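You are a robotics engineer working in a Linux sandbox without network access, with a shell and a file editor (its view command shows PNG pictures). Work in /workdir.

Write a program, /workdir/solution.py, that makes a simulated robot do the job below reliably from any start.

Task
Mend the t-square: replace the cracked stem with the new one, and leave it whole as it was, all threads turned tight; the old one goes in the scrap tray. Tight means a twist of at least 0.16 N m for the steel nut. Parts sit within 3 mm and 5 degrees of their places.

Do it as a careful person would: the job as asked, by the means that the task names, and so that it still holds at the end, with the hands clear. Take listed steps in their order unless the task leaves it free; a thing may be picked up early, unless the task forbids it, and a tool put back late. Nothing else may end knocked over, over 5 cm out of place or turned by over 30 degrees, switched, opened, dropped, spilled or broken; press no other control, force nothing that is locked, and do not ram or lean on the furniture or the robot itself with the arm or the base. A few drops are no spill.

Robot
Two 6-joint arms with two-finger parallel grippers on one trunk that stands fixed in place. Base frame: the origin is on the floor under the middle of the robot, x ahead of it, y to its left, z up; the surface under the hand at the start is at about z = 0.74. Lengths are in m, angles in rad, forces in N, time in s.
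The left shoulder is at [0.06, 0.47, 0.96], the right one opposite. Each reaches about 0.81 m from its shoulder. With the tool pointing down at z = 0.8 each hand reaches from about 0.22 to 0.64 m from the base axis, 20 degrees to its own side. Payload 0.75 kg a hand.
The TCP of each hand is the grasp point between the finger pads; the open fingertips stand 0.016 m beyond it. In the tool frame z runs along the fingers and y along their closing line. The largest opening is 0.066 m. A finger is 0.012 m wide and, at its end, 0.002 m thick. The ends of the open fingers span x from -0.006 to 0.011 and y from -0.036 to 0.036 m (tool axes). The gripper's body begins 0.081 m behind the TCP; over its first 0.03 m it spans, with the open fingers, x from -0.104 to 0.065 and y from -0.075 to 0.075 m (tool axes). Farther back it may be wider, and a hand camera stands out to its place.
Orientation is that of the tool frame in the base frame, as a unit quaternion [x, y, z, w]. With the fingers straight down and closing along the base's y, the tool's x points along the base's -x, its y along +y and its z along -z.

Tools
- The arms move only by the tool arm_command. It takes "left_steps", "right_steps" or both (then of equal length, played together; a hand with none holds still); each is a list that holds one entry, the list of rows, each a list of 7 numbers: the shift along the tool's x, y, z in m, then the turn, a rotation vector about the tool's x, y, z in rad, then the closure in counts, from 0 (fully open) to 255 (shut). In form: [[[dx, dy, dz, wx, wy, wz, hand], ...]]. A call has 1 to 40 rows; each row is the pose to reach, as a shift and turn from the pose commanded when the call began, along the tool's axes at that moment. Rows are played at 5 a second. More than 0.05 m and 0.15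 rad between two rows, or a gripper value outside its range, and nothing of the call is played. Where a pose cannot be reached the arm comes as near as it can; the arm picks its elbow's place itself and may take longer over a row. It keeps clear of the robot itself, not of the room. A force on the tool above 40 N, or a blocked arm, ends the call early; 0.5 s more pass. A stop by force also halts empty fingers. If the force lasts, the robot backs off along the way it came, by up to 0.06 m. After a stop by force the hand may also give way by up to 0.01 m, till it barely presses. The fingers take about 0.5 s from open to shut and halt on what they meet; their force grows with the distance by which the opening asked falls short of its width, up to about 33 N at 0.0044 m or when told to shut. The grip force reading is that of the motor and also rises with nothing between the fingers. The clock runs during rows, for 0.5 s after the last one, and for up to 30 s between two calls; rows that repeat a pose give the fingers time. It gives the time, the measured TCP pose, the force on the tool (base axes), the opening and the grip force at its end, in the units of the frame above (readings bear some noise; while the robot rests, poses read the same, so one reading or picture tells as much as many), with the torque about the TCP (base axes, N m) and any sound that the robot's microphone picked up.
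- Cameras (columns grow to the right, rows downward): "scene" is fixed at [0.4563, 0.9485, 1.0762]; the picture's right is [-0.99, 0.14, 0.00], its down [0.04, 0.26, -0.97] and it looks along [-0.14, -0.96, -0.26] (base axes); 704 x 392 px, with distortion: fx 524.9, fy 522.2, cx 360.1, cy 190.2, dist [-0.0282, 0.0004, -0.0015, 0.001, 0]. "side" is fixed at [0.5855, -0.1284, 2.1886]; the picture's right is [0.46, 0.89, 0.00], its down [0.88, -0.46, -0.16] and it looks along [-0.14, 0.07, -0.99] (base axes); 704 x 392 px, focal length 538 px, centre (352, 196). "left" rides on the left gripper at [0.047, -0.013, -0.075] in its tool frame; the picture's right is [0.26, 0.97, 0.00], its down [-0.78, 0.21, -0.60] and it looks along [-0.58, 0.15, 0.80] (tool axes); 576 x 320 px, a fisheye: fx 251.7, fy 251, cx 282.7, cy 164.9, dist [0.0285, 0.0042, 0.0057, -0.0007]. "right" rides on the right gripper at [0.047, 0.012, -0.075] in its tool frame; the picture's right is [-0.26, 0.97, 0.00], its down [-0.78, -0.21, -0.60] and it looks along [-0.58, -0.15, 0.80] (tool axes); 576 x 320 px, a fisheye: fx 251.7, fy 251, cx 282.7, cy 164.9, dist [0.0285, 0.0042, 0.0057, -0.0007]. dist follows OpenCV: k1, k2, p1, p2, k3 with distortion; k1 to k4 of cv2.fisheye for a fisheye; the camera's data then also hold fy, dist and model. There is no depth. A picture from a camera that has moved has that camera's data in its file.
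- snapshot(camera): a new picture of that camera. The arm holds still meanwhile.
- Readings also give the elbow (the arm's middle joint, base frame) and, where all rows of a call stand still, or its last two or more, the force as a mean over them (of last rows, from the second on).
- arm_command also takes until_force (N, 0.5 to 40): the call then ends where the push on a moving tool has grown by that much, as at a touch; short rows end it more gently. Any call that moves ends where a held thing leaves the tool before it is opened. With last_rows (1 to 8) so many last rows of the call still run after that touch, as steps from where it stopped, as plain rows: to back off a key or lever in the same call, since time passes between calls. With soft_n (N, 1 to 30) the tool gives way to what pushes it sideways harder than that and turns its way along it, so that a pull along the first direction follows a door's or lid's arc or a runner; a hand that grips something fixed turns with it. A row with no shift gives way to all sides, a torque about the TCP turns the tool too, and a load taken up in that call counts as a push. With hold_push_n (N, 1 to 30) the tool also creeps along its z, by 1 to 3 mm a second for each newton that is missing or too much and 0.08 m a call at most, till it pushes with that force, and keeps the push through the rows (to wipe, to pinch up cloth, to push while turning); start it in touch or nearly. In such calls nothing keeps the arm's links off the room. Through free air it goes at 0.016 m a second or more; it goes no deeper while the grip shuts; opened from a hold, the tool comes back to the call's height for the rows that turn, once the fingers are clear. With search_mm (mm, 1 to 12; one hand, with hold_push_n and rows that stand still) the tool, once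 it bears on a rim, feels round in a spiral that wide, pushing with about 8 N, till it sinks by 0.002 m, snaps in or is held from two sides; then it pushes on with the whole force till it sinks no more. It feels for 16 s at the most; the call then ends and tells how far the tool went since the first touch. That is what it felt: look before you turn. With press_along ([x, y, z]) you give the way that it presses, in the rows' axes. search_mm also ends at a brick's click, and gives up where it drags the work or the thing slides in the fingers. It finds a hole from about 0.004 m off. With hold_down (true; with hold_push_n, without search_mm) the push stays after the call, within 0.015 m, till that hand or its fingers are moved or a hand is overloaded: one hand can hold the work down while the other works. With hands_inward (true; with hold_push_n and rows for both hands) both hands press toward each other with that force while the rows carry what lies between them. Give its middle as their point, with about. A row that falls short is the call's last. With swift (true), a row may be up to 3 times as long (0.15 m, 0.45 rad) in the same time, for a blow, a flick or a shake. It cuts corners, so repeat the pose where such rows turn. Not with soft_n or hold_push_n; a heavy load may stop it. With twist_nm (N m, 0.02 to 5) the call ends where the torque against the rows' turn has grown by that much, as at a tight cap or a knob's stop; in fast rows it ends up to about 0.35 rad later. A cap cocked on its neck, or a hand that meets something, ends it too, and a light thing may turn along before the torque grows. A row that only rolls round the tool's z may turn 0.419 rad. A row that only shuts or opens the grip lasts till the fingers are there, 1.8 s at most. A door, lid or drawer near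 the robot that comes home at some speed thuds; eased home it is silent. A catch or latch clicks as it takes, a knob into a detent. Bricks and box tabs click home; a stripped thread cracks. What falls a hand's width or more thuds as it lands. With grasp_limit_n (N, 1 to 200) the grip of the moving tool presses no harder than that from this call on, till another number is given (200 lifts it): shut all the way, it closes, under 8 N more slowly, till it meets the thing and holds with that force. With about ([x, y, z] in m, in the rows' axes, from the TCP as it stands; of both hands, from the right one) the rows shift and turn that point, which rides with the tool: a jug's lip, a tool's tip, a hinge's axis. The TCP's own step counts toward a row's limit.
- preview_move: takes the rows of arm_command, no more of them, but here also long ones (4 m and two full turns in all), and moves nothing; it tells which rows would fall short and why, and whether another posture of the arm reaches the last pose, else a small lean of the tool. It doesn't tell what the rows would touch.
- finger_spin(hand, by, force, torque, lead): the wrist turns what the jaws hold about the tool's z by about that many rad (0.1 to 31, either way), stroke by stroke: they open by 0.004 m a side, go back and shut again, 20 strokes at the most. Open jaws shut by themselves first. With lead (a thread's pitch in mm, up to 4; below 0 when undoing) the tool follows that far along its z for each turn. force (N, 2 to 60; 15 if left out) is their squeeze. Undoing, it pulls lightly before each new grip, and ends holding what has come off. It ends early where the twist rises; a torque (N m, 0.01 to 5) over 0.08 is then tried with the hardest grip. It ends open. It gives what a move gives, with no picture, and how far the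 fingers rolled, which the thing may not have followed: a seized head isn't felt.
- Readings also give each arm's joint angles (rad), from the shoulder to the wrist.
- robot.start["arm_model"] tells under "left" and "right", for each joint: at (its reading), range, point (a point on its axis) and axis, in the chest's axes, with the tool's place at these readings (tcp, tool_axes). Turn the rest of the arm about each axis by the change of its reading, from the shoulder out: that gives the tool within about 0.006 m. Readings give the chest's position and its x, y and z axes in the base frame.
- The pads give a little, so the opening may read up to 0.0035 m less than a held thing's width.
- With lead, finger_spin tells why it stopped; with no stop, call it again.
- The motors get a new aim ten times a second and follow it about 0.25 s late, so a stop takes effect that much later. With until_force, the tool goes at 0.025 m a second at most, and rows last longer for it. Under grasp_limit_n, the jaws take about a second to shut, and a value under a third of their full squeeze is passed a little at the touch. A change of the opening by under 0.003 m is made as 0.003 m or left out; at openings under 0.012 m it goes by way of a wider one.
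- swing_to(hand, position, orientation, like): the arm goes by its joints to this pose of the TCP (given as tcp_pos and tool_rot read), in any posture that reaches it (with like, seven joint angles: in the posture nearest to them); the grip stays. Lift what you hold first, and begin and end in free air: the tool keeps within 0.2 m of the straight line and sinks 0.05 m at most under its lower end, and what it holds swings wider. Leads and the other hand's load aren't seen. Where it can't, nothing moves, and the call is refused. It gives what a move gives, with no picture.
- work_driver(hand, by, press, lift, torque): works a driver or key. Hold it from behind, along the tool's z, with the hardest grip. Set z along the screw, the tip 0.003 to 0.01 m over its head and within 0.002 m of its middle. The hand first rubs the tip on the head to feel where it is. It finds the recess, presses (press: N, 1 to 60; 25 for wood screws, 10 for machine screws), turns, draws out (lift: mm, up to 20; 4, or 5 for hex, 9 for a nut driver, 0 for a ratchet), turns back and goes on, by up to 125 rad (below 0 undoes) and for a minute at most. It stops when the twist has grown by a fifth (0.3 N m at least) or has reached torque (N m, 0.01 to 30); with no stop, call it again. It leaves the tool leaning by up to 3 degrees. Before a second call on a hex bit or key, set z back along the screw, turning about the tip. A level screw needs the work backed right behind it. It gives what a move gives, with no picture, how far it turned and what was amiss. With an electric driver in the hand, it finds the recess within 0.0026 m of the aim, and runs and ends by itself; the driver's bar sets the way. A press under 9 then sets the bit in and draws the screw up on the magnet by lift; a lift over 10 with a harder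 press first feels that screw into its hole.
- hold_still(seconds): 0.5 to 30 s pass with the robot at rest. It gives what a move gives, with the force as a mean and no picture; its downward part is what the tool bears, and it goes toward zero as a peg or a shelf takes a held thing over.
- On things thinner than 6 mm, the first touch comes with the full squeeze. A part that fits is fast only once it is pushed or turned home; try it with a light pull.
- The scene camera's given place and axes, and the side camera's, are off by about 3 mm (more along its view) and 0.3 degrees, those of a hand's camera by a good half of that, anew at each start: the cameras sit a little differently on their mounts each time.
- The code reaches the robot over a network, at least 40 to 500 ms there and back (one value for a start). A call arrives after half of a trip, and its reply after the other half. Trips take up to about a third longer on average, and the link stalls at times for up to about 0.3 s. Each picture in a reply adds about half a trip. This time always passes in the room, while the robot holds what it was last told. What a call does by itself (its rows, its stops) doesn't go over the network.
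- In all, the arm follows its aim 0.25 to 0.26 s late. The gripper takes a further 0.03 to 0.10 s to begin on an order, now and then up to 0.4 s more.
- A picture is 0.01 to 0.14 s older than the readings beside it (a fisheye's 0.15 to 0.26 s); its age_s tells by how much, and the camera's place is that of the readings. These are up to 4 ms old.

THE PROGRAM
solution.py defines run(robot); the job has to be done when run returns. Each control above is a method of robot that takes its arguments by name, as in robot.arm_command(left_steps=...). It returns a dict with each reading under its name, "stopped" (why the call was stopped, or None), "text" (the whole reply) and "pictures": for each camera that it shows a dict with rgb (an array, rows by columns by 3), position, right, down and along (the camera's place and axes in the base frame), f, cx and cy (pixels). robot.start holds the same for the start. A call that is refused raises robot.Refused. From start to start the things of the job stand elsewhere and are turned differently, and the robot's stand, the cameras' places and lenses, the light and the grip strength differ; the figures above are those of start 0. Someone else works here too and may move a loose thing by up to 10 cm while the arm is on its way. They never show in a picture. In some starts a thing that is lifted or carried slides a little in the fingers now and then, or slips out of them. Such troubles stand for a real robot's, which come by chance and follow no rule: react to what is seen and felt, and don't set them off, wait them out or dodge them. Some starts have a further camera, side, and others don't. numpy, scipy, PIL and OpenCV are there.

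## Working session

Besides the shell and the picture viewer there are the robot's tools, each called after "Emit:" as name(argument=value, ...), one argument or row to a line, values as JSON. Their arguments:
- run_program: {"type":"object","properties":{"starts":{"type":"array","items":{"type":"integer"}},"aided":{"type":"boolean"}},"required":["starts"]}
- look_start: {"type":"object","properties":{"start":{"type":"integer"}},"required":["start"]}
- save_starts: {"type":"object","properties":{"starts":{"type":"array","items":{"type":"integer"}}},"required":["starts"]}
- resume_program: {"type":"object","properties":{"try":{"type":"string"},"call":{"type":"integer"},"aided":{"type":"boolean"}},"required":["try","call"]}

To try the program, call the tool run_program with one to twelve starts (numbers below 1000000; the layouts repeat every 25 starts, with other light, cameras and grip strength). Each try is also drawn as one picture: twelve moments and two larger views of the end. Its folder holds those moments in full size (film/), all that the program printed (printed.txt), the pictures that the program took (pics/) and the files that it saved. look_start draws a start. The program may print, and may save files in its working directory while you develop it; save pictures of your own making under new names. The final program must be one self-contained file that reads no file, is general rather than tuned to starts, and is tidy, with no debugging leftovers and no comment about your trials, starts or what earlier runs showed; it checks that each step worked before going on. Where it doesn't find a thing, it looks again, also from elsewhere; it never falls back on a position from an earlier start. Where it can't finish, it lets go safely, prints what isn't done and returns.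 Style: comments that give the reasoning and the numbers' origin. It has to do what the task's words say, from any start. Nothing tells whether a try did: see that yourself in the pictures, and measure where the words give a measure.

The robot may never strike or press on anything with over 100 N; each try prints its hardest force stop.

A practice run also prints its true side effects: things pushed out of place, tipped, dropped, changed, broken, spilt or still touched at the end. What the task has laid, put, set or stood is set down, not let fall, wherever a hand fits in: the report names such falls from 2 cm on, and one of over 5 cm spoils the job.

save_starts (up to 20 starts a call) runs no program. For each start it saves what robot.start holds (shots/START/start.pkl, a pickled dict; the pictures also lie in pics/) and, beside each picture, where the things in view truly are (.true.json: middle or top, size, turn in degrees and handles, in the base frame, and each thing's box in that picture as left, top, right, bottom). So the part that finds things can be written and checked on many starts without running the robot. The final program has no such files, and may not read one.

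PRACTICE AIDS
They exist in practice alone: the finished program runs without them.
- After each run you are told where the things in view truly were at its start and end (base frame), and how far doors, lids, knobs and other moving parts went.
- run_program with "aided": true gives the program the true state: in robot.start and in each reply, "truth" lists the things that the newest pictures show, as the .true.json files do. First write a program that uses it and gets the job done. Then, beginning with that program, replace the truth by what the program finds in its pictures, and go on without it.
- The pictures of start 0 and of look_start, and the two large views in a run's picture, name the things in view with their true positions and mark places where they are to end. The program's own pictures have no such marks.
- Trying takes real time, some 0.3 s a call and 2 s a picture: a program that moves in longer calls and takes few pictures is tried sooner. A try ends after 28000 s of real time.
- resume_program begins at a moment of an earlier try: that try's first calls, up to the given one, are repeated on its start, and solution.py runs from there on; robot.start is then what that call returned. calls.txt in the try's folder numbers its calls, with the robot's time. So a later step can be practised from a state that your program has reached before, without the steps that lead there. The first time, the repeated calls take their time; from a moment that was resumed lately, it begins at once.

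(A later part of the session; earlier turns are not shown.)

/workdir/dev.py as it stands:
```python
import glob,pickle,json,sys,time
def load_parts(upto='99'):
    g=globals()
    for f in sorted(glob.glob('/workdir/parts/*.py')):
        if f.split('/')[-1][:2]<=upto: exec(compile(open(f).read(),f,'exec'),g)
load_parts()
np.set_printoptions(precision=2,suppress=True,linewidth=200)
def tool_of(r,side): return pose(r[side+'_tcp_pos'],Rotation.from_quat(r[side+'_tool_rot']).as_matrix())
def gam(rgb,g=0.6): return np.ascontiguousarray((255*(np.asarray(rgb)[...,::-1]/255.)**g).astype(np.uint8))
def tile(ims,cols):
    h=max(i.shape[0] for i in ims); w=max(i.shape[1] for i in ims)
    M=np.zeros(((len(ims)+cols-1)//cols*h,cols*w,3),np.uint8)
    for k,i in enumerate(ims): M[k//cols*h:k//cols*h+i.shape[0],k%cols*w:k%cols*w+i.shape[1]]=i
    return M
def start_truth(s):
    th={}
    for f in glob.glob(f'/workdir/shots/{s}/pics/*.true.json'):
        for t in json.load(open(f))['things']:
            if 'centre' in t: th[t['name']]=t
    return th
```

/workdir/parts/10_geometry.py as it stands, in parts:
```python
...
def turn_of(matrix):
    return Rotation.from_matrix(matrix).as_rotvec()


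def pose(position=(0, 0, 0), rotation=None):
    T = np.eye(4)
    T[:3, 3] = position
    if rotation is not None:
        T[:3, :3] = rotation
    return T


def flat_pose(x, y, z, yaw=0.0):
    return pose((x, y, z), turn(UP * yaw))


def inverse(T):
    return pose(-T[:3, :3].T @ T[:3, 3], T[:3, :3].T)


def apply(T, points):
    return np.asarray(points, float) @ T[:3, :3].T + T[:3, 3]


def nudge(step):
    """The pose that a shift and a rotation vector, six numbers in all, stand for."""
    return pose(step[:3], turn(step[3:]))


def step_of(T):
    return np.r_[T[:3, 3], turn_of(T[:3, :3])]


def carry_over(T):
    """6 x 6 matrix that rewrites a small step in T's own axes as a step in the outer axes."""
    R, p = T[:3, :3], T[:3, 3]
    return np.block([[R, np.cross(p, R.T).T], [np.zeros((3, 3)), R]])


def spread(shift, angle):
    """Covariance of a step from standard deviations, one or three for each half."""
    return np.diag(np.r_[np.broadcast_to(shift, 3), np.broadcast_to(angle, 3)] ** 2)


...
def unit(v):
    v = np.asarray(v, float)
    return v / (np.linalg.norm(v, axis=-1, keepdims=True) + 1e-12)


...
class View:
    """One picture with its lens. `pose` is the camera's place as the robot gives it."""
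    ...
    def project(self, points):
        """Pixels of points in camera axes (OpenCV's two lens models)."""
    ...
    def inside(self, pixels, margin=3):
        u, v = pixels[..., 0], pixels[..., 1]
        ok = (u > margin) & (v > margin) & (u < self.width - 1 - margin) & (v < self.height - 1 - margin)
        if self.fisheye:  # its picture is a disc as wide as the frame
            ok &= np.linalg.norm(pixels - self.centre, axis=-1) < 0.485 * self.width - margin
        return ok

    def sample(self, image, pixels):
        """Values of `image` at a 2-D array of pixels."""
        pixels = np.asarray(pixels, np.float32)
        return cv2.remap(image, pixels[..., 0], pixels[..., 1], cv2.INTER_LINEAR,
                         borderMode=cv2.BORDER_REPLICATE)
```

```bash
cd /workdir; cat > parts/20_models.py <<'E'


# ---------------------------------------------------------------- shapes of the things

# Colours in full light. Only their ratios count, so exposure and colour cast drop out.
COLOURS = {
    "mat": (120, 160, 125), "plate": (205, 205, 205), "board": (150, 150, 150),
    "maple": (235, 200, 150), "ebony": (55, 50, 48), "walnut": (115, 75, 55),
    "block": (220, 180, 115), "strip": (50, 50, 52), "steel": (190, 190, 185),
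    "brass": (215, 180, 100), "hole": (45, 35, 25), "tray": (200, 70, 65), "finger": (40, 40, 40),
}
LOG_COLOUR = {name: np.log(np.array(rgb, float)) for name, rgb in COLOURS.items()}
SIDE_SHADE = np.log(0.65)  # the lamps hang overhead, so upright faces are the darker ones


class Prism:
    """An upright convex prism; outline (counter-clockwise) and heights are given in mm."""

    def __init__(self, outline, low, high, material, pitch=4.0):
        self.outline = np.array(outline, float) * MM
        self.low, self.high, self.material, self.pitch = low * MM, high * MM, material, pitch * MM

    def planes(self):
        along = np.roll(self.outline, -1, 0) - self.outline
        normal = unit(np.c_[along[:, 1], -along[:, 0], np.zeros(len(along))])
        offset = (normal[:, :2] * self.outline).sum(1)
        return np.vstack([normal, UP, -UP]), np.r_[offset, self.high, -self.low]

    def rims(self):
        """Points and tangents along the upper and the lower rim."""
        points, tangents = [], []
        for a, b in zip(self.outline, np.roll(self.outline, -1, 0)):
            length = np.linalg.norm(b - a)
            count = max(1, int(round(length / max(self.pitch, length / 40))))
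            for share in (np.arange(count) + 0.5) / count:
                for z in [self.high] + [self.low] * (self.high - self.low > MM):
                    points.append(np.r_[a + share * (b - a), z])
                    tangents.append(np.r_[(b - a) / length, 0])
        return np.array(points), np.array(tangents)


def box(x0, x1, y0, y1, low, high, material, pitch=4.0):
    x0, x1 = sorted((x0, x1))
    y0, y1 = sorted((y0, y1))
    return Prism([(x0, y0), (x1, y0), (x1, y1), (x0, y1)], low, high, material, pitch)


def disc(x, y, radius, low, high, material, sides=24):
    a = np.arange(sides) * 2 * np.pi / sides
    r = radius / np.cos(np.pi / sides)
    return Prism(np.c_[x + r * np.cos(a), y + r * np.sin(a)], low, high, material)


class Shape:
    """A rigid thing made of prisms, with points along its rims to look for in pictures."""

    def __init__(self, prisms):
        self.prisms = prisms
        self.planes = [p.planes() for p in prisms]
        rims = [p.rims() for p in prisms]
        self.points = np.vstack([r[0] for r in rims])
        self.tangents = np.vstack([r[1] for r in rims])
        self.owner = np.concatenate([np.full(len(r[0]), k) for k, r in enumerate(rims)])

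    def hit(self, T, rays):
        """Distance and log colour at which the camera's rays meet this shape, posed at T."""
        eye, rays = inverse(T)[:3, 3], rays @ T[:3, :3]
        depth, colour = np.full(len(rays), np.inf), np.zeros((len(rays), 3))
        which = np.full(len(rays), -1)
        for k, (normal, offset) in enumerate(self.planes):
            rate = rays @ normal.T + 1e-12
            t = (offset - normal @ eye) / rate
            entries = np.where(rate < 0, t, -np.inf)
            enter, leave = entries.max(1), np.where(rate > 0, t, np.inf).min(1)
            first = (enter < leave) & (enter > 0) & (enter < depth)
            upright = entries[first].argmax(1) < len(offset) - 2
            depth[first], which[first] = enter[first], k
            colour[first] = LOG_COLOUR[self.prisms[k].material] + SIDE_SHADE * upright[:, None]
        return depth, colour, which
E
cat > parts/30_fit.py <<'E'


# ---------------------------------------------------------------- fitting shapes to pictures

class Edges:
    """Edge points in camera axes, with their pixels, normals and the colour step to expect."""

    def __init__(self, view, points, tangents, contrast=None):
        self.view, self.points, self.tangents, self.contrast = view, points, tangents, contrast
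        self.pixels = view.project(points)
        self.along = unit(view.project(points + 1e-5 * tangents) - self.pixels)
        self.normal = np.c_[-self.along[:, 1], self.along[:, 0]]

    def only(self, keep):
        contrast = None if self.contrast is None else self.contrast[keep]
        return Edges(self.view, self.points[keep], self.tangents[keep], contrast)

    def jacobian(self):
        """Pixels that each point moves along its normal for a small step in camera axes."""
        moved = [self.view.project(self.points + 1e-6 * e) - self.pixels for e in np.eye(3)]
        shift = np.stack([(m * self.normal).sum(1) for m in moved], 1) / 1e-6
        return np.c_[shift, np.cross(self.points, shift)]

    def profiles(self, image, offsets):
        """The picture across each edge, averaged over 3 pixels along it against the grain."""
        grid = self.pixels[:, None] + offsets[None, :, None] * self.normal[:, None]
        return sum(self.view.sample(image, grid + k * self.along[:, None]) for k in (-1, 0, 1)) / 3

    def answer(self, step):
        """How well colour steps (point x offset x channel) agree with the expected one, 0 to 1.

        Shadows change brightness but not hue, so hue counts three times as much.
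        """
        def stretched(c):
            return 3 * c - 2 * c.mean(-1, keepdims=True)
        want, got = stretched(self.contrast)[:, None], stretched(step)
        size = np.linalg.norm(want, axis=-1)
        along = (want * got).sum(-1) / size
        stray = np.sqrt(np.maximum((got**2).sum(-1) - along**2, 0))
        return np.tanh(np.maximum(along - 0.6 * stray, 0) / (0.15 + 0.25 * size))

    def table(self, reach):
        """Agreement at whole-pixel offsets from -reach to reach along each normal."""
        values = self.profiles(self.view.log, np.arange(-reach - 1, reach + 2.0))
        return self.answer(values[:, 2:] - values[:, :-2])

    def locate(self, reach):
        """Offset and agreement of the best edge near each point, to a fraction of a pixel."""
        offsets = np.arange(-reach - 1, reach + 1.01, 0.5)
        values = self.profiles(self.view.rgb, offsets) + 6
        step = values[:, 4:] - values[:, :-4]
        agreement = self.answer(np.log(values[:, 4:] / values[:, :-4]))
        # The logarithm would pull the edge to its dark side, so the peak is taken on grey levels.
        slope = (step * unit(self.contrast)[:, None] / values.mean(1, keepdims=True)).sum(-1)
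        peak = np.zeros(slope.shape, bool)
        peak[:, 1:-1] = (slope[:, 1:-1] >= slope[:, :-2]) & (slope[:, 1:-1] > slope[:, 2:])
        offsets = offsets[2:-2]
        merit = peak * agreement * np.exp(-0.5 * (offsets / reach) ** 2)
        rows, k = np.arange(len(slope)), np.clip(merit.argmax(1), 1, len(offsets) - 2)
        a, b, c = slope[rows, k - 1], slope[rows, k], slope[rows, k + 1]
        fraction = np.clip((a - c) / (2 * (a - 2 * b + c) - 1e-9), -0.5, 0.5)
        return offsets[k] + 0.5 * fraction, (peak * agreement)[rows, k]


def visible_edges(view, shape, T, others=(), hidden=None):
    """The rim points of a shape that the camera sees and that part two different colours."""
    edges = Edges(view, apply(T, shape.points), shape.tangents @ T[:3, :3].T)
    keep = view.inside(edges.pixels) & (edges.points[:, 2] > 0.01)
    if hidden is not None:
        keep &= view.sample(hidden, edges.pixels[None])[0] == 0
    edges, owner = edges.only(keep), shape.owner[keep]
    distance = np.linalg.norm(edges.points, axis=1)
    colours, own, covered = [], False, False
    for offset in (-1.2, 1.2, -0.15, 0.15):
        rays = view.rays(edges.pixels + offset * edges.normal)
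        depth, colour, which = shape.hit(T, rays)
        colour[np.isinf(depth)] = LOG_COLOUR["mat"]
        for other, place in others:
            other_depth, other_colour, _ = other.hit(place, rays)
            nearer = other_depth < depth
            depth[nearer], colour[nearer], which[nearer] = other_depth[nearer], other_colour[nearer], -1
        colours.append(colour)
        if abs(offset) < 1:
            own, covered = own | (which == owner), covered | (depth < distance - 1.0 * MM)
    edges.contrast = colours[1] - colours[0]
    close = colours[3] - colours[2]
    distinct = np.linalg.norm(close - SIDE_SHADE * np.sign(close.mean(1, keepdims=True)) * -1, axis=1) > 0.01
    keep = own & ~covered & distinct & (np.linalg.norm(close, axis=1) > 0.1)
    keep &= (unit(close) * unit(edges.contrast)).sum(1) > 0.8
    keep &= np.abs((unit(edges.points) * edges.tangents).sum(1)) < 0.97
    return edges.only(keep)


class Fit:
    """A pose in camera axes, its covariance, and the share of the expected edges that were found."""

    def __init__(self, T, covariance=None, support=0.0, count=0, information=None):
        self.T, self.covariance, self.support, self.count = T, covariance, support, count
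        self.information = information


def search(edges, covariance, rng):
    """The step within the prior that brings most points onto edges: a shrinking random search."""
    J = edges.jacobian()
    root = np.linalg.cholesky(covariance + 1e-14 * np.eye(6))
    motion = J @ root
    reach = int(np.clip(3 * np.percentile(np.linalg.norm(motion, axis=1), 80), 4, 70))
    table = edges.table(reach)
    rows = np.arange(len(J))
    samples = np.vstack([np.zeros(6), 1.2 * rng.standard_normal((6000, 6))])
    blur = reach / 9
    while True:
        width = 2 * int(blur) + 1
        wide = cv2.blur(maximum_filter1d(table, width, axis=1), (width, 1))
        wide = np.pad(wide - 0.8 * wide.mean(1, keepdims=True), ((0, 0), (1, 1)))
        index = np.clip(np.rint(samples @ motion.T).astype(int) + reach + 1, 0, 2 * reach + 2)
        score = wide[rows, index].mean(1) - 0.002 * (samples**2).sum(1)
        best = samples[np.argsort(-score)[:40]]
        if blur < 0.6:
            return root @ best[0]
        # Scatter anew around the best, by as much as moves the points about one blur width.
        local = np.linalg.inv(motion.T @ motion / len(J) / (0.6 * blur) ** 2 + 4 * np.eye(6))
        scatter = rng.standard_normal((2000, 6)) @ np.linalg.cholesky(local).T
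        samples = np.vstack([best, np.repeat(best, 50, 0) + scatter])
        blur *= 0.7


def fit(edges_at, T, covariance, least=12):
    """Fits a pose to a picture. `edges_at(T)` gives the edges to expect at a pose."""
    rng = np.random.default_rng(0)
    guess, prior = T, np.linalg.inv(covariance + 1e-14 * np.eye(6))
    edges = edges_at(T)
    if len(edges.points) < least:
        return Fit(T)
    stride = 1 + len(edges.points) // 400
    T = nudge(search(edges.only(slice(None, None, stride)), covariance, rng)) @ T
    for reach in (4, 3, 2, 2):
        edges = edges_at(T)
        if len(edges.points) < least:
            return Fit(T)
        offset, agreement = edges.locate(reach)
        J, step, error = edges.jacobian(), np.zeros(6), step_of(T @ inverse(guess))
        for _ in range(5):
            miss = offset - J @ step
            # Neighbouring points err together, so each counts as good to a whole pixel only.
            weight = agreement**2 / (1 + (miss / (0.3 * reach)) ** 2) ** 2
            information = J.T @ (weight[:, None] * J)
            step = np.linalg.solve(information + prior, J.T @ (weight * offset) - prior @ error)
        T = nudge(step) @ T
    found = (agreement > 0.3) & (np.abs(offset - J @ step) < 1.0)
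    result = Fit(T, np.linalg.inv(information + prior), found.mean(), int(found.sum()), information)
    result.edges, result.found, result.miss = edges, found, offset - J @ step
    return result
E
cat > geo1.py <<'E'
from dev import *
def stem(z):
    return [Prism([(-18,-46),(14,-46),(36,-25),(36,25),(14,46),(-18,46)],z,z+5,'maple'),box(36,286,-19,19,z,z+5,'maple'),box(36,280,19,22,z,z+5,'ebony'),box(36,280,-19,-22,z,z+5,'ebony')]
JIG=Shape([box(-35,315,-90,90,0,14,'plate'),box(-18,18,-75,75,14,28,'walnut'),*stem(28),box(-12,12,-47,47,33,41,'strip'),disc(0,32,11.5,41,54,'steel'),disc(0,-32,11.5,41,54,'steel')])
FO=np.array([(7,0,17),(-4,0,18),(-19,3,-55),(0,5,-75),(17,27,-75),(24,27,-53),(25,26,-42),(25,7,-45),(18,24,-38),(-15,27,-55),(6,3,17)])*MM
def finger_mask(V,M,w):
    m=np.zeros((V.height,V.width),np.uint8)
    for sg in (1,-1):
        P=(FO+[0,w/2,0])*[1,sg,1]
        for piece in (P[[0,1,2,8,9,10]],P[2:10]):
            Q=np.vstack([a+(b-a)*t for a in piece for b in piece for t in (0,.25,.5)])
            cv2.fillConvexPoly(m,cv2.convexHull(V.project(apply(inverse(M),Q)).astype(np.int32)),1)
    return cv2.dilate(m,np.ones((11,11),np.uint8)).astype(np.float32)
def draw(V,f,s=1.6):
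    im=cv2.resize(gam(V.rgb),None,fx=s,fy=s,interpolation=cv2.INTER_CUBIC)
    if f.count:
      for p,ok in zip(f.edges.pixels,f.found): cv2.circle(im,tuple(((p+.5)*s*16-8).astype(int)),16,(0,255,0) if ok else (0,0,255),-1,cv2.LINE_AA,4)
    return im
if __name__=='__main__':
    L=pickle.load(open('runs/004_start1/log.pkl','rb'))
    TJ=flat_pose(.408,.208,.74,-97.5*DEG)
    ims=[];out=[]
    for r in L:
        if r['tag']!='jig': continue
        V=View(r['pictures']['left']); tool=tool_of(r['state'],'left'); M=inverse(tool)@V.pose
        hid=finger_mask(V,M,.066); T0=inverse(V.pose)@TJ
        A=carry_over(inverse(M)); t=time.time()
        f=fit(lambda T:visible_edges(V,JIG,T,hidden=hid),T0,A@spread(6*MM,2.5*DEG)@A.T)
        true=TJ@inverse(f.T)@inverse(M)
        print('%.2f %d %.1fs'%(f.support,f.count,time.time()-t),(true[:3,3]-tool[:3,3])*1e3,turn_of(true[:3,:3]@tool[:3,:3].T)/DEG,r['state']['left_joint angles'])
        im=draw(V,f,1.1); ims.append(im); out.append((r['pictures']['left'],f.T,hid))
    cv2.imwrite('v/a.png',tile(ims,3)); pickle.dump(out,open('v/jigfits.pkl','wb'))
E
python3 geo1.py
```

```text
0.86 400 0.1s [-3.38  5.5   2.64] [-0.93  2.32  1.5 ] [0.695, 0.208, 0.0, 1.688, -0.005, 1.257, 0.695]
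0.81 386 0.1s [-2.25  4.04  4.95] [0.04 2.7  1.62] [0.86, 0.332, 0.0, 1.557, -0.009, 1.257, 0.86]
0.71 401 0.1s [-0.59  4.62  3.52] [-0.89  2.27  2.04] [0.607, 0.386, 0.0, 1.716, -0.009, 1.028, -0.953]
0.76 370 0.1s [-0.44  5.18  3.71] [-0.6   2.27  2.24] [0.682, 0.393, 0.0, 1.822, -0.007, 0.916, -0.887]
0.72 173 0.1s [-2.11  5.5   3.37] [-0.71  2.01  2.12] [0.682, 0.393, 0.0, 1.827, -0.009, 0.913, -0.112]
0.68 213 0.1s [-2.37  4.89  2.19] [-0.33  1.86  2.24] [0.682, 0.394, 0.0, 1.829, -0.009, 0.915, 0.686]
0.55 103 0.1s [-3.44  3.34  3.7 ] [-0.25  1.94  1.97] [0.682, 0.394, 0.0, 1.829, -0.005, 0.913, 1.478]
0.53 111 0.1s [-3.9   2.45  3.75] [-0.27  1.31  1.65] [0.682, 0.394, 0.0, 1.831, -0.01, 0.909, 2.258]
0.68 134 0.1s [-1.32  1.64  3.92] [0.34 2.64 1.85] [0.759, 0.553, 0.0, 1.555, -0.01, 1.031, 2.332]
0.78 248 0.1s [-0.62  3.54  3.03] [0.04 3.14 1.68] [0.899, 0.735, 0.0, 1.216, -0.009, 1.19, 2.471]
0.80 271 0.1s [-1.63  4.31  3.67] [0.13 2.44 1.67] [0.899, 0.74, 0.0, 1.21, -0.01, 1.194, 0.904]
0.88 233 0.1s [0.18 1.71 3.15] [0.24 2.19 1.81] [0.899, 0.742, 0.0, 1.21, -0.01, 1.192, -0.663]
```

View /workdir/v/a.png

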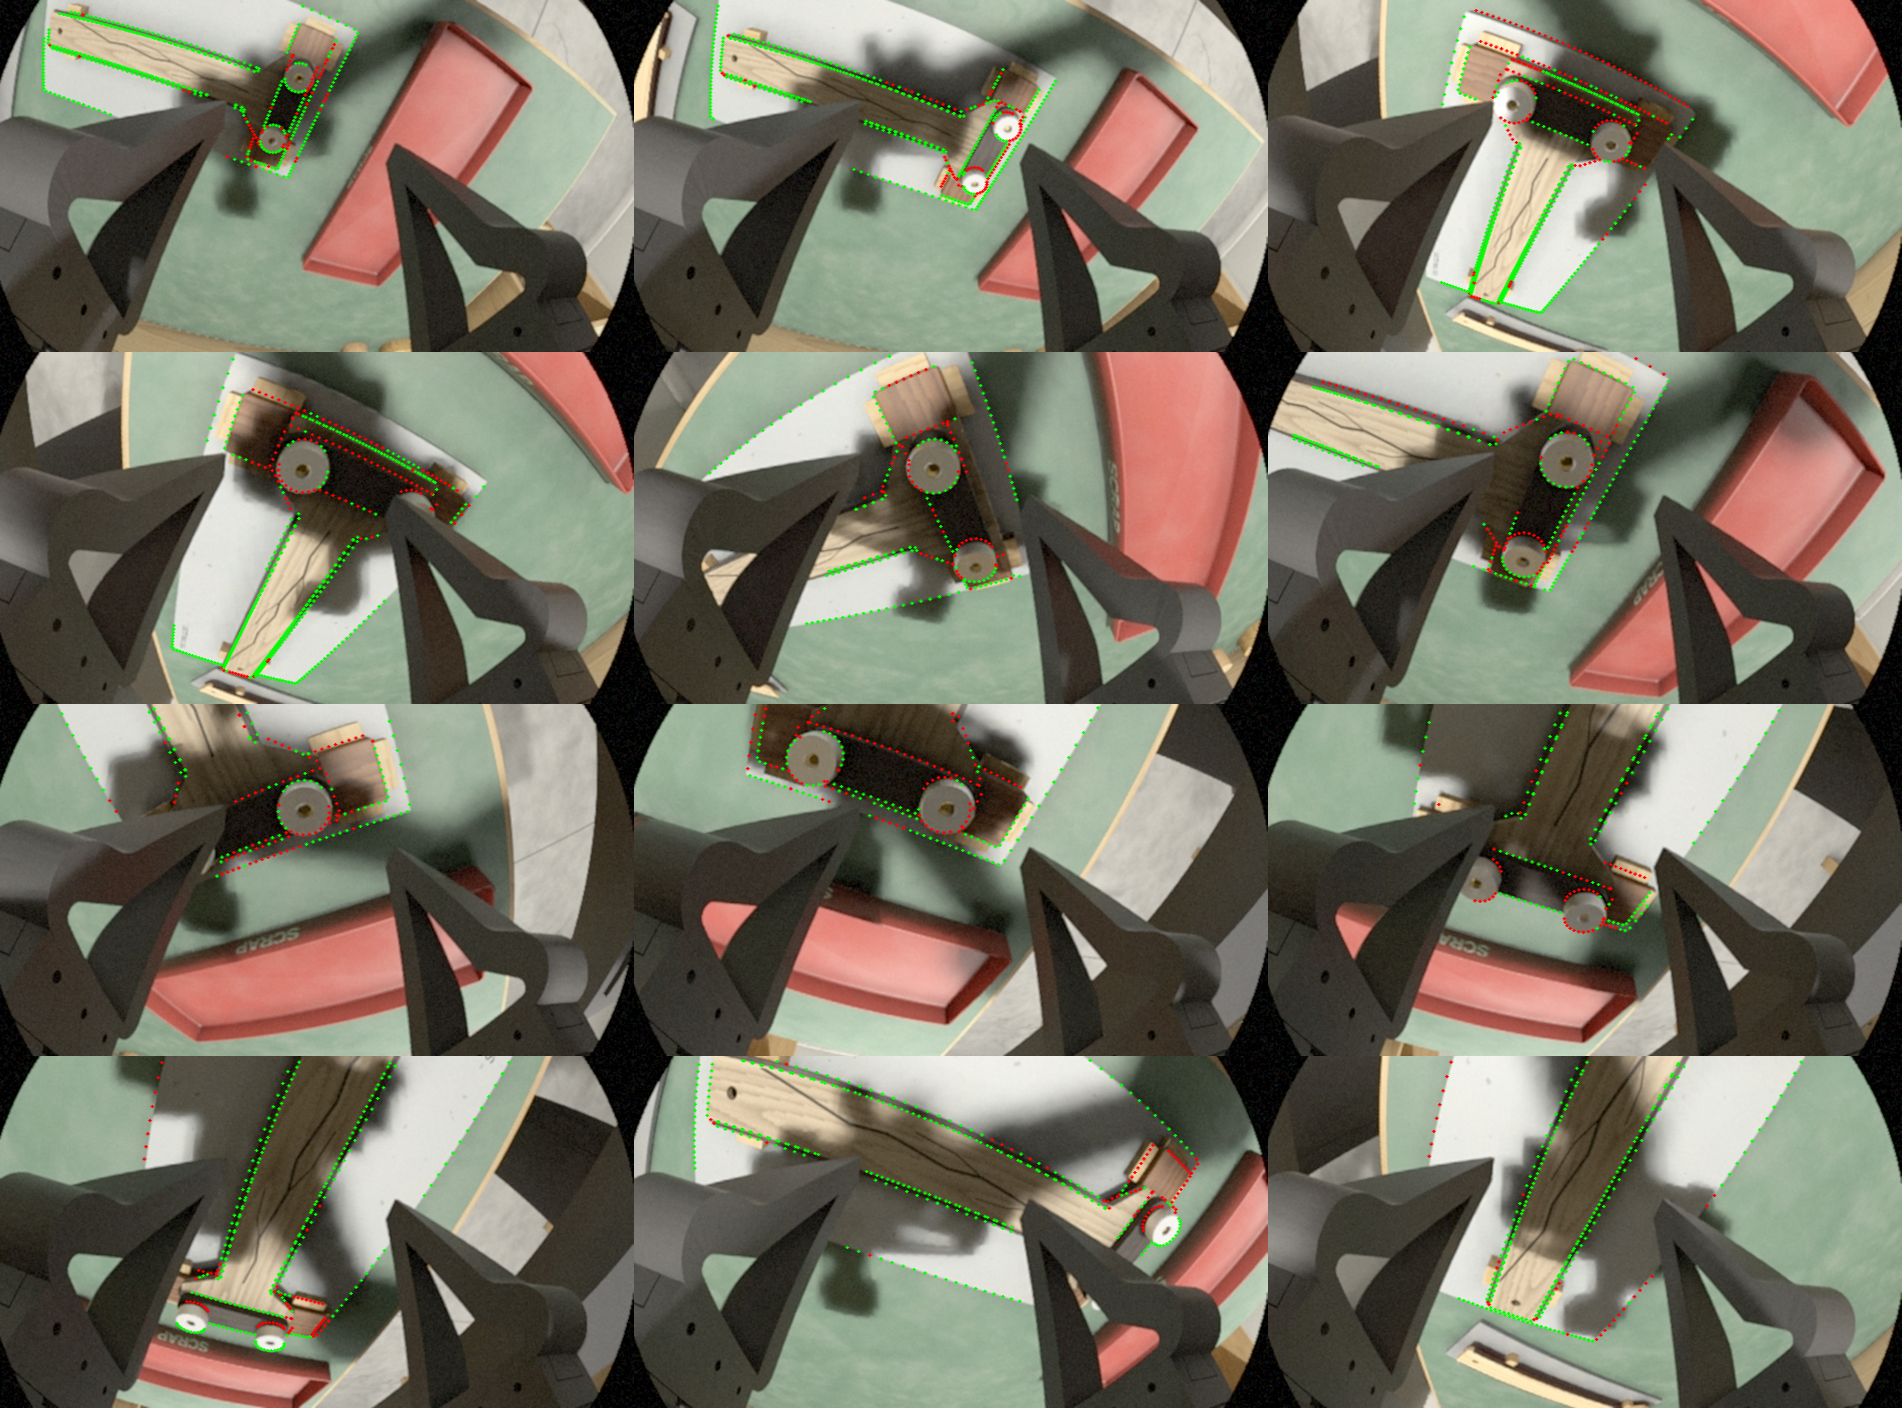

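```bash
cd /workdir; cat >> dev.py <<'E'
def rectify(V,T,z,x0,x1,y0,y1,s=5,g=0.5,grid=10):
    X,Y=np.meshgrid(np.arange(x0,x1,1/s),np.arange(y1,y0,-1/s))
    P=np.stack([X,Y,np.full_like(X,z)],-1)*MM
    im=gam(V.sample(V.rgb,V.project(apply(T,P))),g)
    for x in range(int(np.ceil(x0/grid))*grid,x1,grid):
        for y in range(int(np.ceil(y0/grid))*grid,y1,grid):
            cv2.circle(im,(int((x-x0)*s),int((y1-y)*s)),1,(255,255,0),-1)
        if x%20==0: cv2.putText(im,str(x),(int((x-x0)*s)-8,12),0,.4,(255,0,255))
    for y in range(int(np.ceil(y0/grid))*grid,y1,grid):
        if y%20==0: cv2.putText(im,str(y),(0,int((y1-y)*s)+4),0,.4,(255,0,255))
    return im
E
cat > geo2.py <<'E'
from geo1 import *
out=pickle.load(open('v/jigfits.pkl','rb'))
a=[rectify(View(out[k][0]),out[k][1],z,-40,60,-95,95,4.5) for k,z in ((1,33),(2,33),(4,26),(5,26))]
b=[rectify(View(out[k][0]),out[k][1],z,220,320,-45,45,4.5) for k,z in ((1,33),(10,33),(11,33),(10,22))]
cv2.imwrite('v/a.png',np.vstack([np.hstack(a),np.hstack(b)]))
E
python3 geo2.py
```

```text
(no output)
```

View /workdir/v/a.png

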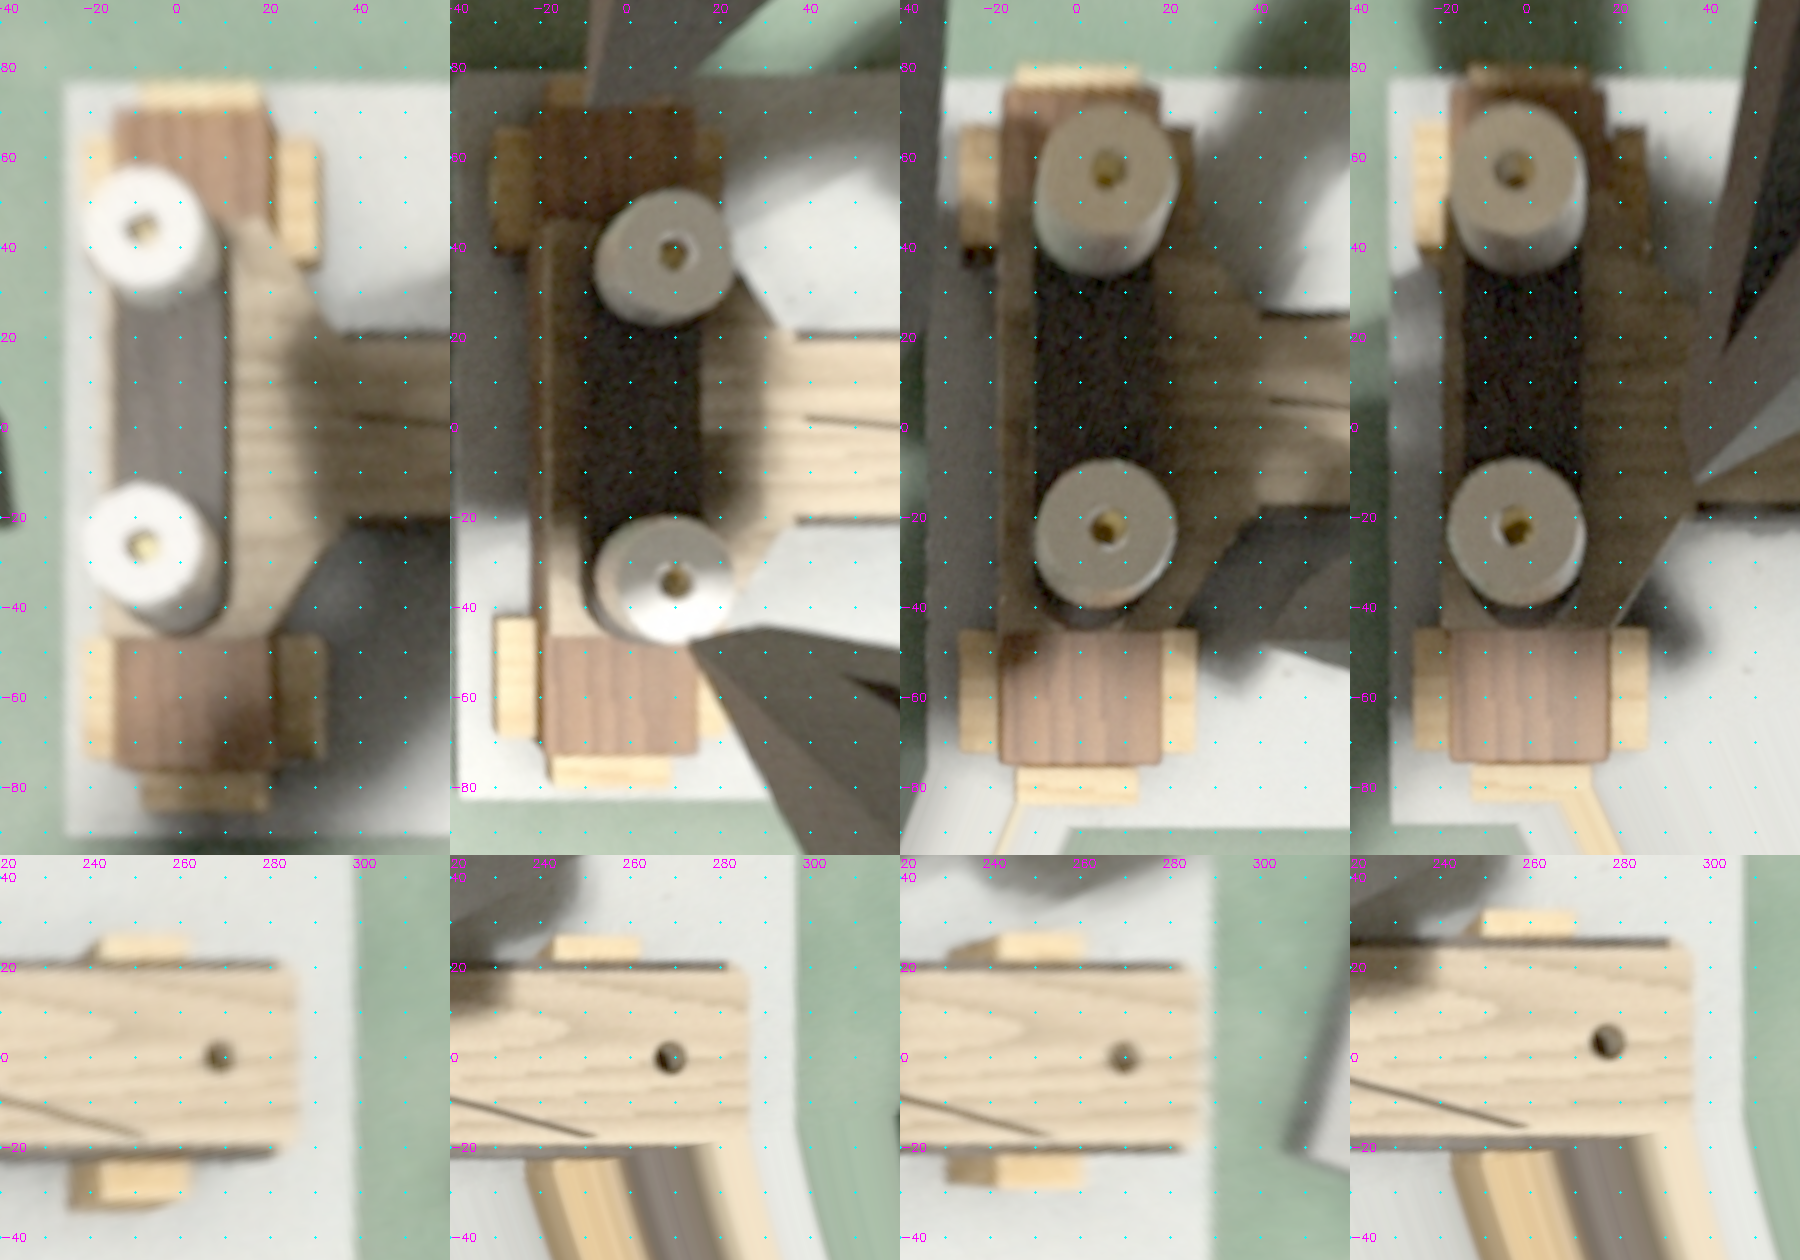

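```bash
cd /workdir; cat > bundle.py <<'E'
from geo1 import *
def stadium(hw,hl,r):
    pts=[]
    for cx,cy,a0 in ((hw-r,hl-r,0),(-hw+r,hl-r,90),(-hw+r,-hl+r,180),(hw-r,-hl+r,270)):
        for a in np.linspace(0,90,5): pts.append((cx+r*np.cos((a+a0)*DEG),cy+r*np.sin((a+a0)*DEG)))
    return pts
def stem_p(p,z):
    return [Prism([(p['sx0'],-p['sw']),(p['sx1'],-p['sw']),(p['sx2'],-p['sw2']),(p['sx2'],p['sw2']),(p['sx1'],p['sw']),(p['sx0'],p['sw'])],z,z+5,'maple'),
      box(p['sx2'],p['sx3'],-p['ew0'],p['ew0'],z,z+5,'maple'),box(p['sx2'],281,p['ew0'],p['ew1'],z,z+5,'ebony'),box(p['sx2'],281,-p['ew0'],-p['ew1'],z,z+5,'ebony'),
      disc(p['thx'],0,p['thr'],z+4.9,z+5.02,'hole',12)]
def jig_p(p):
    P=[box(p['px0'],p['px1'],-p['pw'],p['pw'],0,p['pz'],'plate'),box(-p['hx'],p['hx'],-p['hy'],p['hy'],14,p['hz'],'walnut'),*stem_p(p,28),Prism(stadium(p['cw'],p['cl'],p['cr']),33,p['cz'],'strip')]
    for s in (1,-1):
        P+=[disc(0,s*32,p['nr'],41,p['nz'],'steel'),disc(0,s*32,p['nh'],p['nz']-.1,p['nz']+.02,'hole',12),box(-p['ex'],p['ex'],s*p['ey0'],s*p['ey1'],14,p['bz'],'block')]
        for t in (1,-1): P.append(box(t*p['bx0'],t*p['bx1'],s*p['by0'],s*p['by1'],14,p['bz'],'block'))
    P.append(box(p['rx0'],p['rx1'],-p['ry'],p['ry'],14,28,'block'))
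    return Shape(P)
def bundle(make,p,free,data,iters=5,prior=2.0):
    p=dict(p); p0=dict(p)
    for it in range(iters):
        S=make(p); D=[]
        for k in free:
            q=dict(p);q[k]+=1e-4; S2=make(q)
            D.append((S2.points-S.points)/1e-4 if S2.points.shape==S.points.shape else np.zeros_like(S.points))
        D=np.stack(D,-1); n=len(free); H=np.eye(n)/prior**2; g=np.array([p0[k]-p[k] for k in free])/prior**2; sup=[]
        from scipy.spatial import cKDTree
        tree=cKDTree(np.c_[S.points,S.tangents*1e-3])
        for d in data:
            V,hid=d['V'],d['hid']; A=carry_over(d['T'])
            f=fit(lambda T:visible_edges(V,S,T,hidden=hid),d['T'],spread(2*MM,1*DEG)); d['T']=f.T; d['fit']=f; sup.append(f.support)
            if not f.count: continue
            e=visible_edges(V,S,f.T,hidden=hid); off,ag=e.locate(4 if it<2 else 2); J=e.jacobian()
            idx=tree.query(np.c_[apply(inverse(f.T),e.points),e.tangents@f.T[:3,:3]*1e-3])[1]
            Jp=np.einsum('ni,ij,njk->nk',J[:,:3],f.T[:3,:3],D[idx])
            w=ag**2/(1+(off/(2 if it<2 else .8))**2)**2
            Hcc=J.T@(w[:,None]*J)+np.eye(6)*1e2; Hcp=J.T@(w[:,None]*Jp)
            H+=Jp.T@(w[:,None]*Jp)-Hcp.T@np.linalg.solve(Hcc,Hcp); g+=Jp.T@(w*off)-Hcp.T@np.linalg.solve(Hcc,J.T@(w*off))
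        st=np.linalg.solve(H,g)
        for k,s in zip(free,st): p[k]+=s
        print('support',np.mean(sup).round(3))
    print({k:(round(float(p[k]),2),round(float(s),2)) for k,s in zip(free,np.sqrt(np.diag(np.linalg.inv(H))))})
    return p
P0=dict(sx0=-18,sx1=18,sx2=36,sx3=286,sw=46,sw2=22,ew0=19.5,ew1=22,thx=269,thr=3.7,px0=-35,px1=315,pw=90,pz=14,hx=18,hy=75,hz=28,cw=12,cl=47,cr=11,cz=41,nr=11.5,nz=54,nh=3,ex=14,ey0=75.5,ey1=84,bz=22,bx0=18.5,bx1=27,by0=44,by1=72,rx0=244,rx1=264,ry=30)
if __name__=='__main__':
    out=pickle.load(open('v/jigfits.pkl','rb'))
    data=[dict(V=View(a),T=T,hid=h) for a,T,h in out]
    L=pickle.load(open('runs/003_start5/log.pkl','rb')); TJ=flat_pose(.481,.177,.74,-88.3*DEG); S=jig_p(P0)
    last=None
    for r in L[:-1]:
        if not r['pictures']: last=r
        if 'left' in r['pictures']:
            V=View(r['pictures']['left']); M=inverse(tool_of(last,'left'))@V.pose; hid=finger_mask(V,M,.066); A=carry_over(inverse(M))
            f=fit(lambda T:visible_edges(V,S,T,hidden=hid),inverse(V.pose)@TJ,A@spread(6*MM,2.5*DEG)@A.T); print(f.support,end=' ')
            data.append(dict(V=V,T=f.T,hid=hid))
    p=bundle(jig_p,P0,[k for k in P0 if k not in ('pz',)],data,7)
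    cv2.imwrite('v/a.png',tile([draw(d['V'],d['fit'],1.6) for d in [data[k] for k in (2,4,5,8)]],2))
E
python3 bundle.py
```

```text
0.7317073170731707 0.7742782152230971 0.654434250764526 0.8410596026490066 0.9365558912386707 0.8872727272727273 0.7774647887323943 support 0.779Traceback (most recent call last):
  File "/workdir/bundle.py", line 55, in <module>
    p=bundle(jig_p,P0,[k for k in P0 if k not in ('pz',)],data,7)
  File "/workdir/bundle.py", line 21, in bundle
    S=make(p); D=[]
  File "/workdir/bundle.py", line 17, in jig_p
    return Shape(P)
  File "/workdir/parts/20_models.py", line 60, in __init__
    rims = [p.rims() for p in prisms]
            ~~~~~~^^
  File "/workdir/parts/20_models.py", line 36, in rims
    for z in [self.high] + [self.low] * (self.high - self.low > MM):
                           ~~~~~~~~~~~^~~~~~~~~~~~~~~~~~~~~~~~~~~~~
TypeError: can't multiply sequence by non-int of type 'numpy.bool'
```

View /workdir/v/a.png

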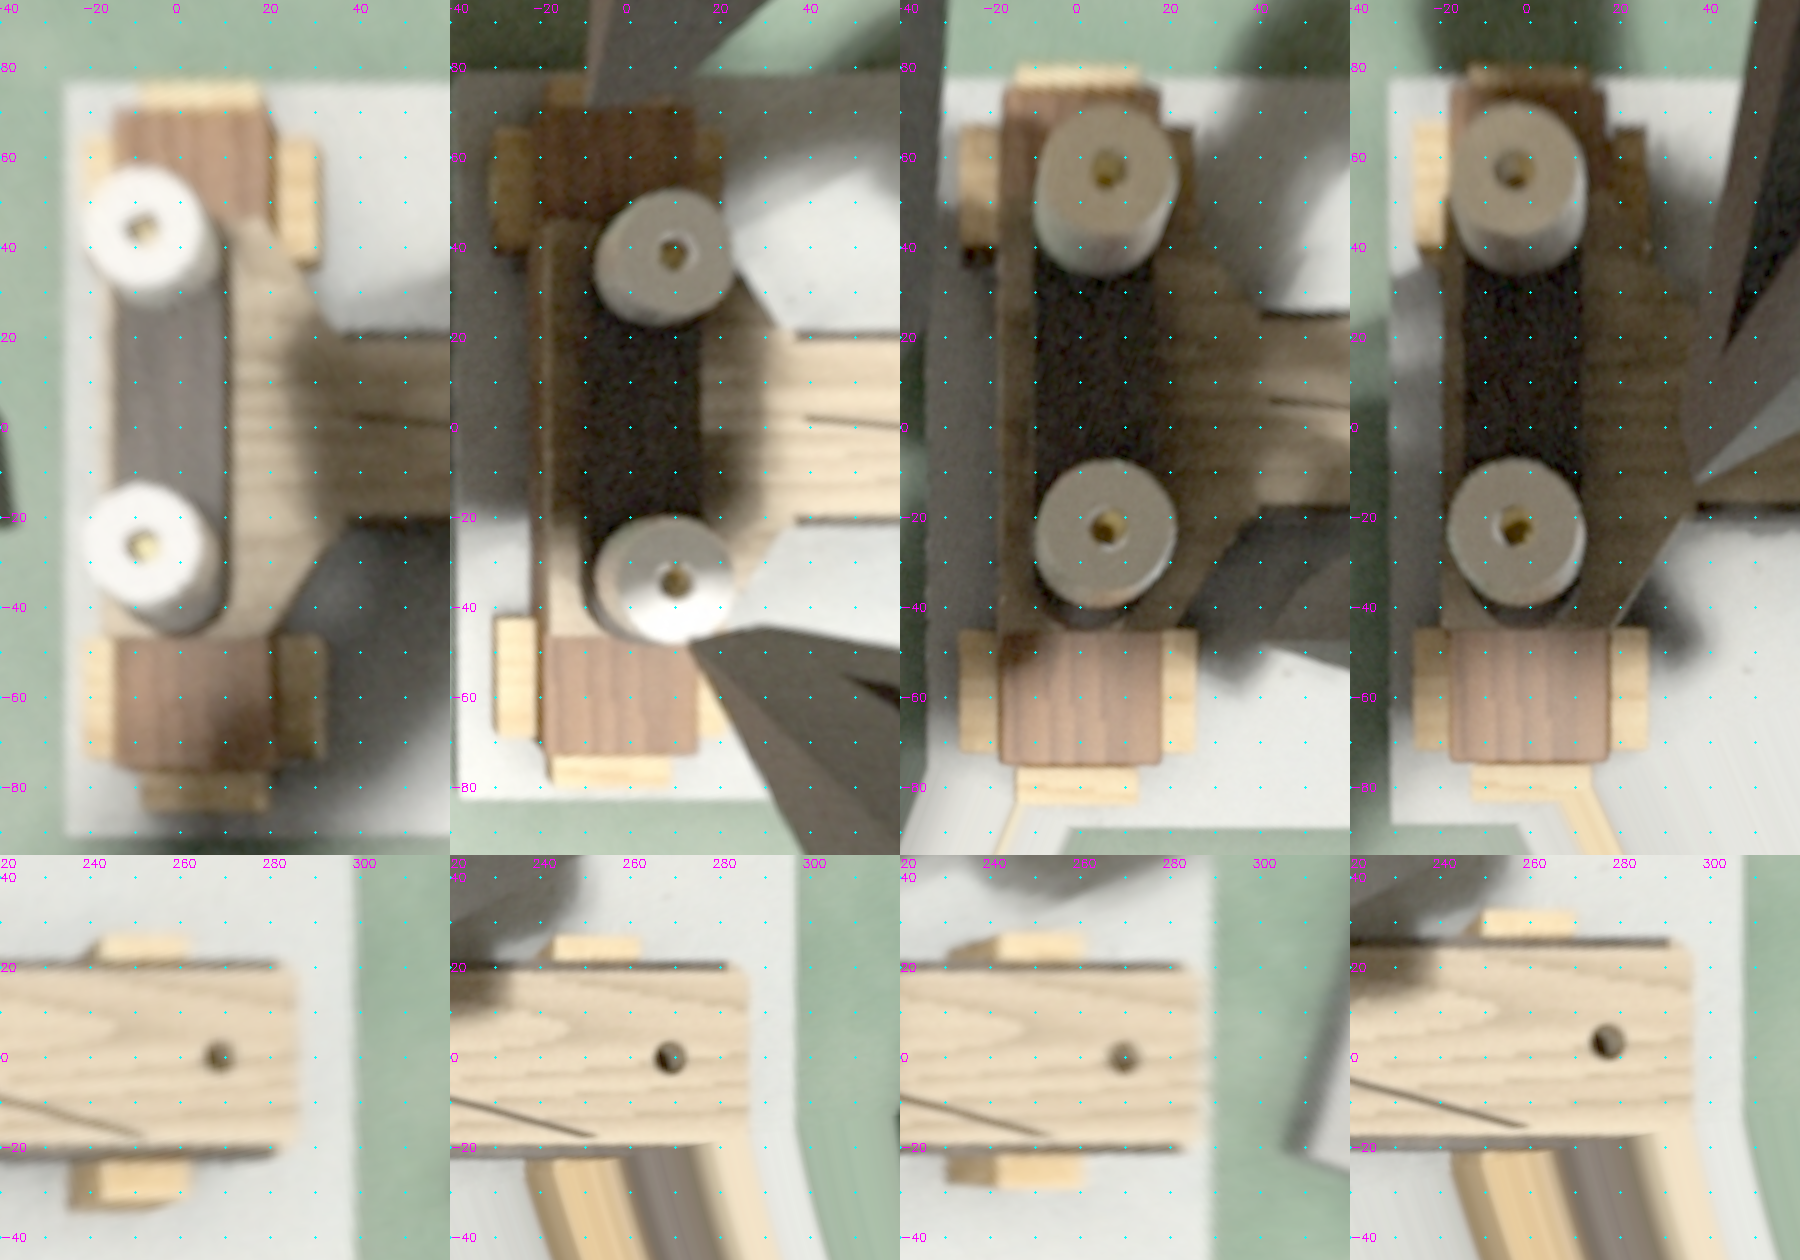

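```bash
cd /workdir; sed -i 's/for z in \[self.high\] + \[self.low\] \* (self.high - self.low > MM):/for z in (self.high, self.low) if self.high - self.low > MM else (self.high,):/' parts/20_models.py; python3 bundle.py
```

```text
0.7317073170731707 0.7742782152230971 0.654434250764526 0.8410596026490066 0.9365558912386707 0.8872727272727273 0.7774647887323943 support 0.779
support 0.794
support 0.8
support 0.801
support 0.798
support 0.796
support 0.796
{'sx0': (-18.11, 0.11), 'sx1': (18.07, 0.36), 'sx2': (36.12, 0.21), 'sx3': (285.55, 0.51), 'sw': (45.93, 0.17), 'sw2': (20.44, 0.66), 'ew0': (19.17, 0.04), 'ew1': (21.94, 0.05), 'thx': (267.87, 0.45), 'thr': (3.61, 0.14), 'px0': (-34.72, 0.12), 'px1': (314.4, 0.48), 'pw': (89.62, 0.13), 'hx': (17.91, 0.11), 'hy': (75.06, 0.16), 'hz': (26.62, 0.23), 'cw': (11.95, 0.11), 'cl': (46.78, 0.44), 'cr': (11.53, 0.92), 'cz': (40.39, 0.31), 'nr': (11.51, 0.07), 'nz': (53.84, 0.18), 'nh': (3.33, 0.07), 'ex': (14.0, 0.18), 'ey0': (75.77, 0.66), 'ey1': (83.84, 0.21), 'bz': (21.7, 0.25), 'bx0': (18.4, 0.13), 'bx1': (26.93, 0.12), 'by0': (44.14, 0.21), 'by1': (71.94, 0.22), 'rx0': (245.22, 0.52), 'rx1': (264.27, 0.62), 'ry': (29.81, 0.2)}
```

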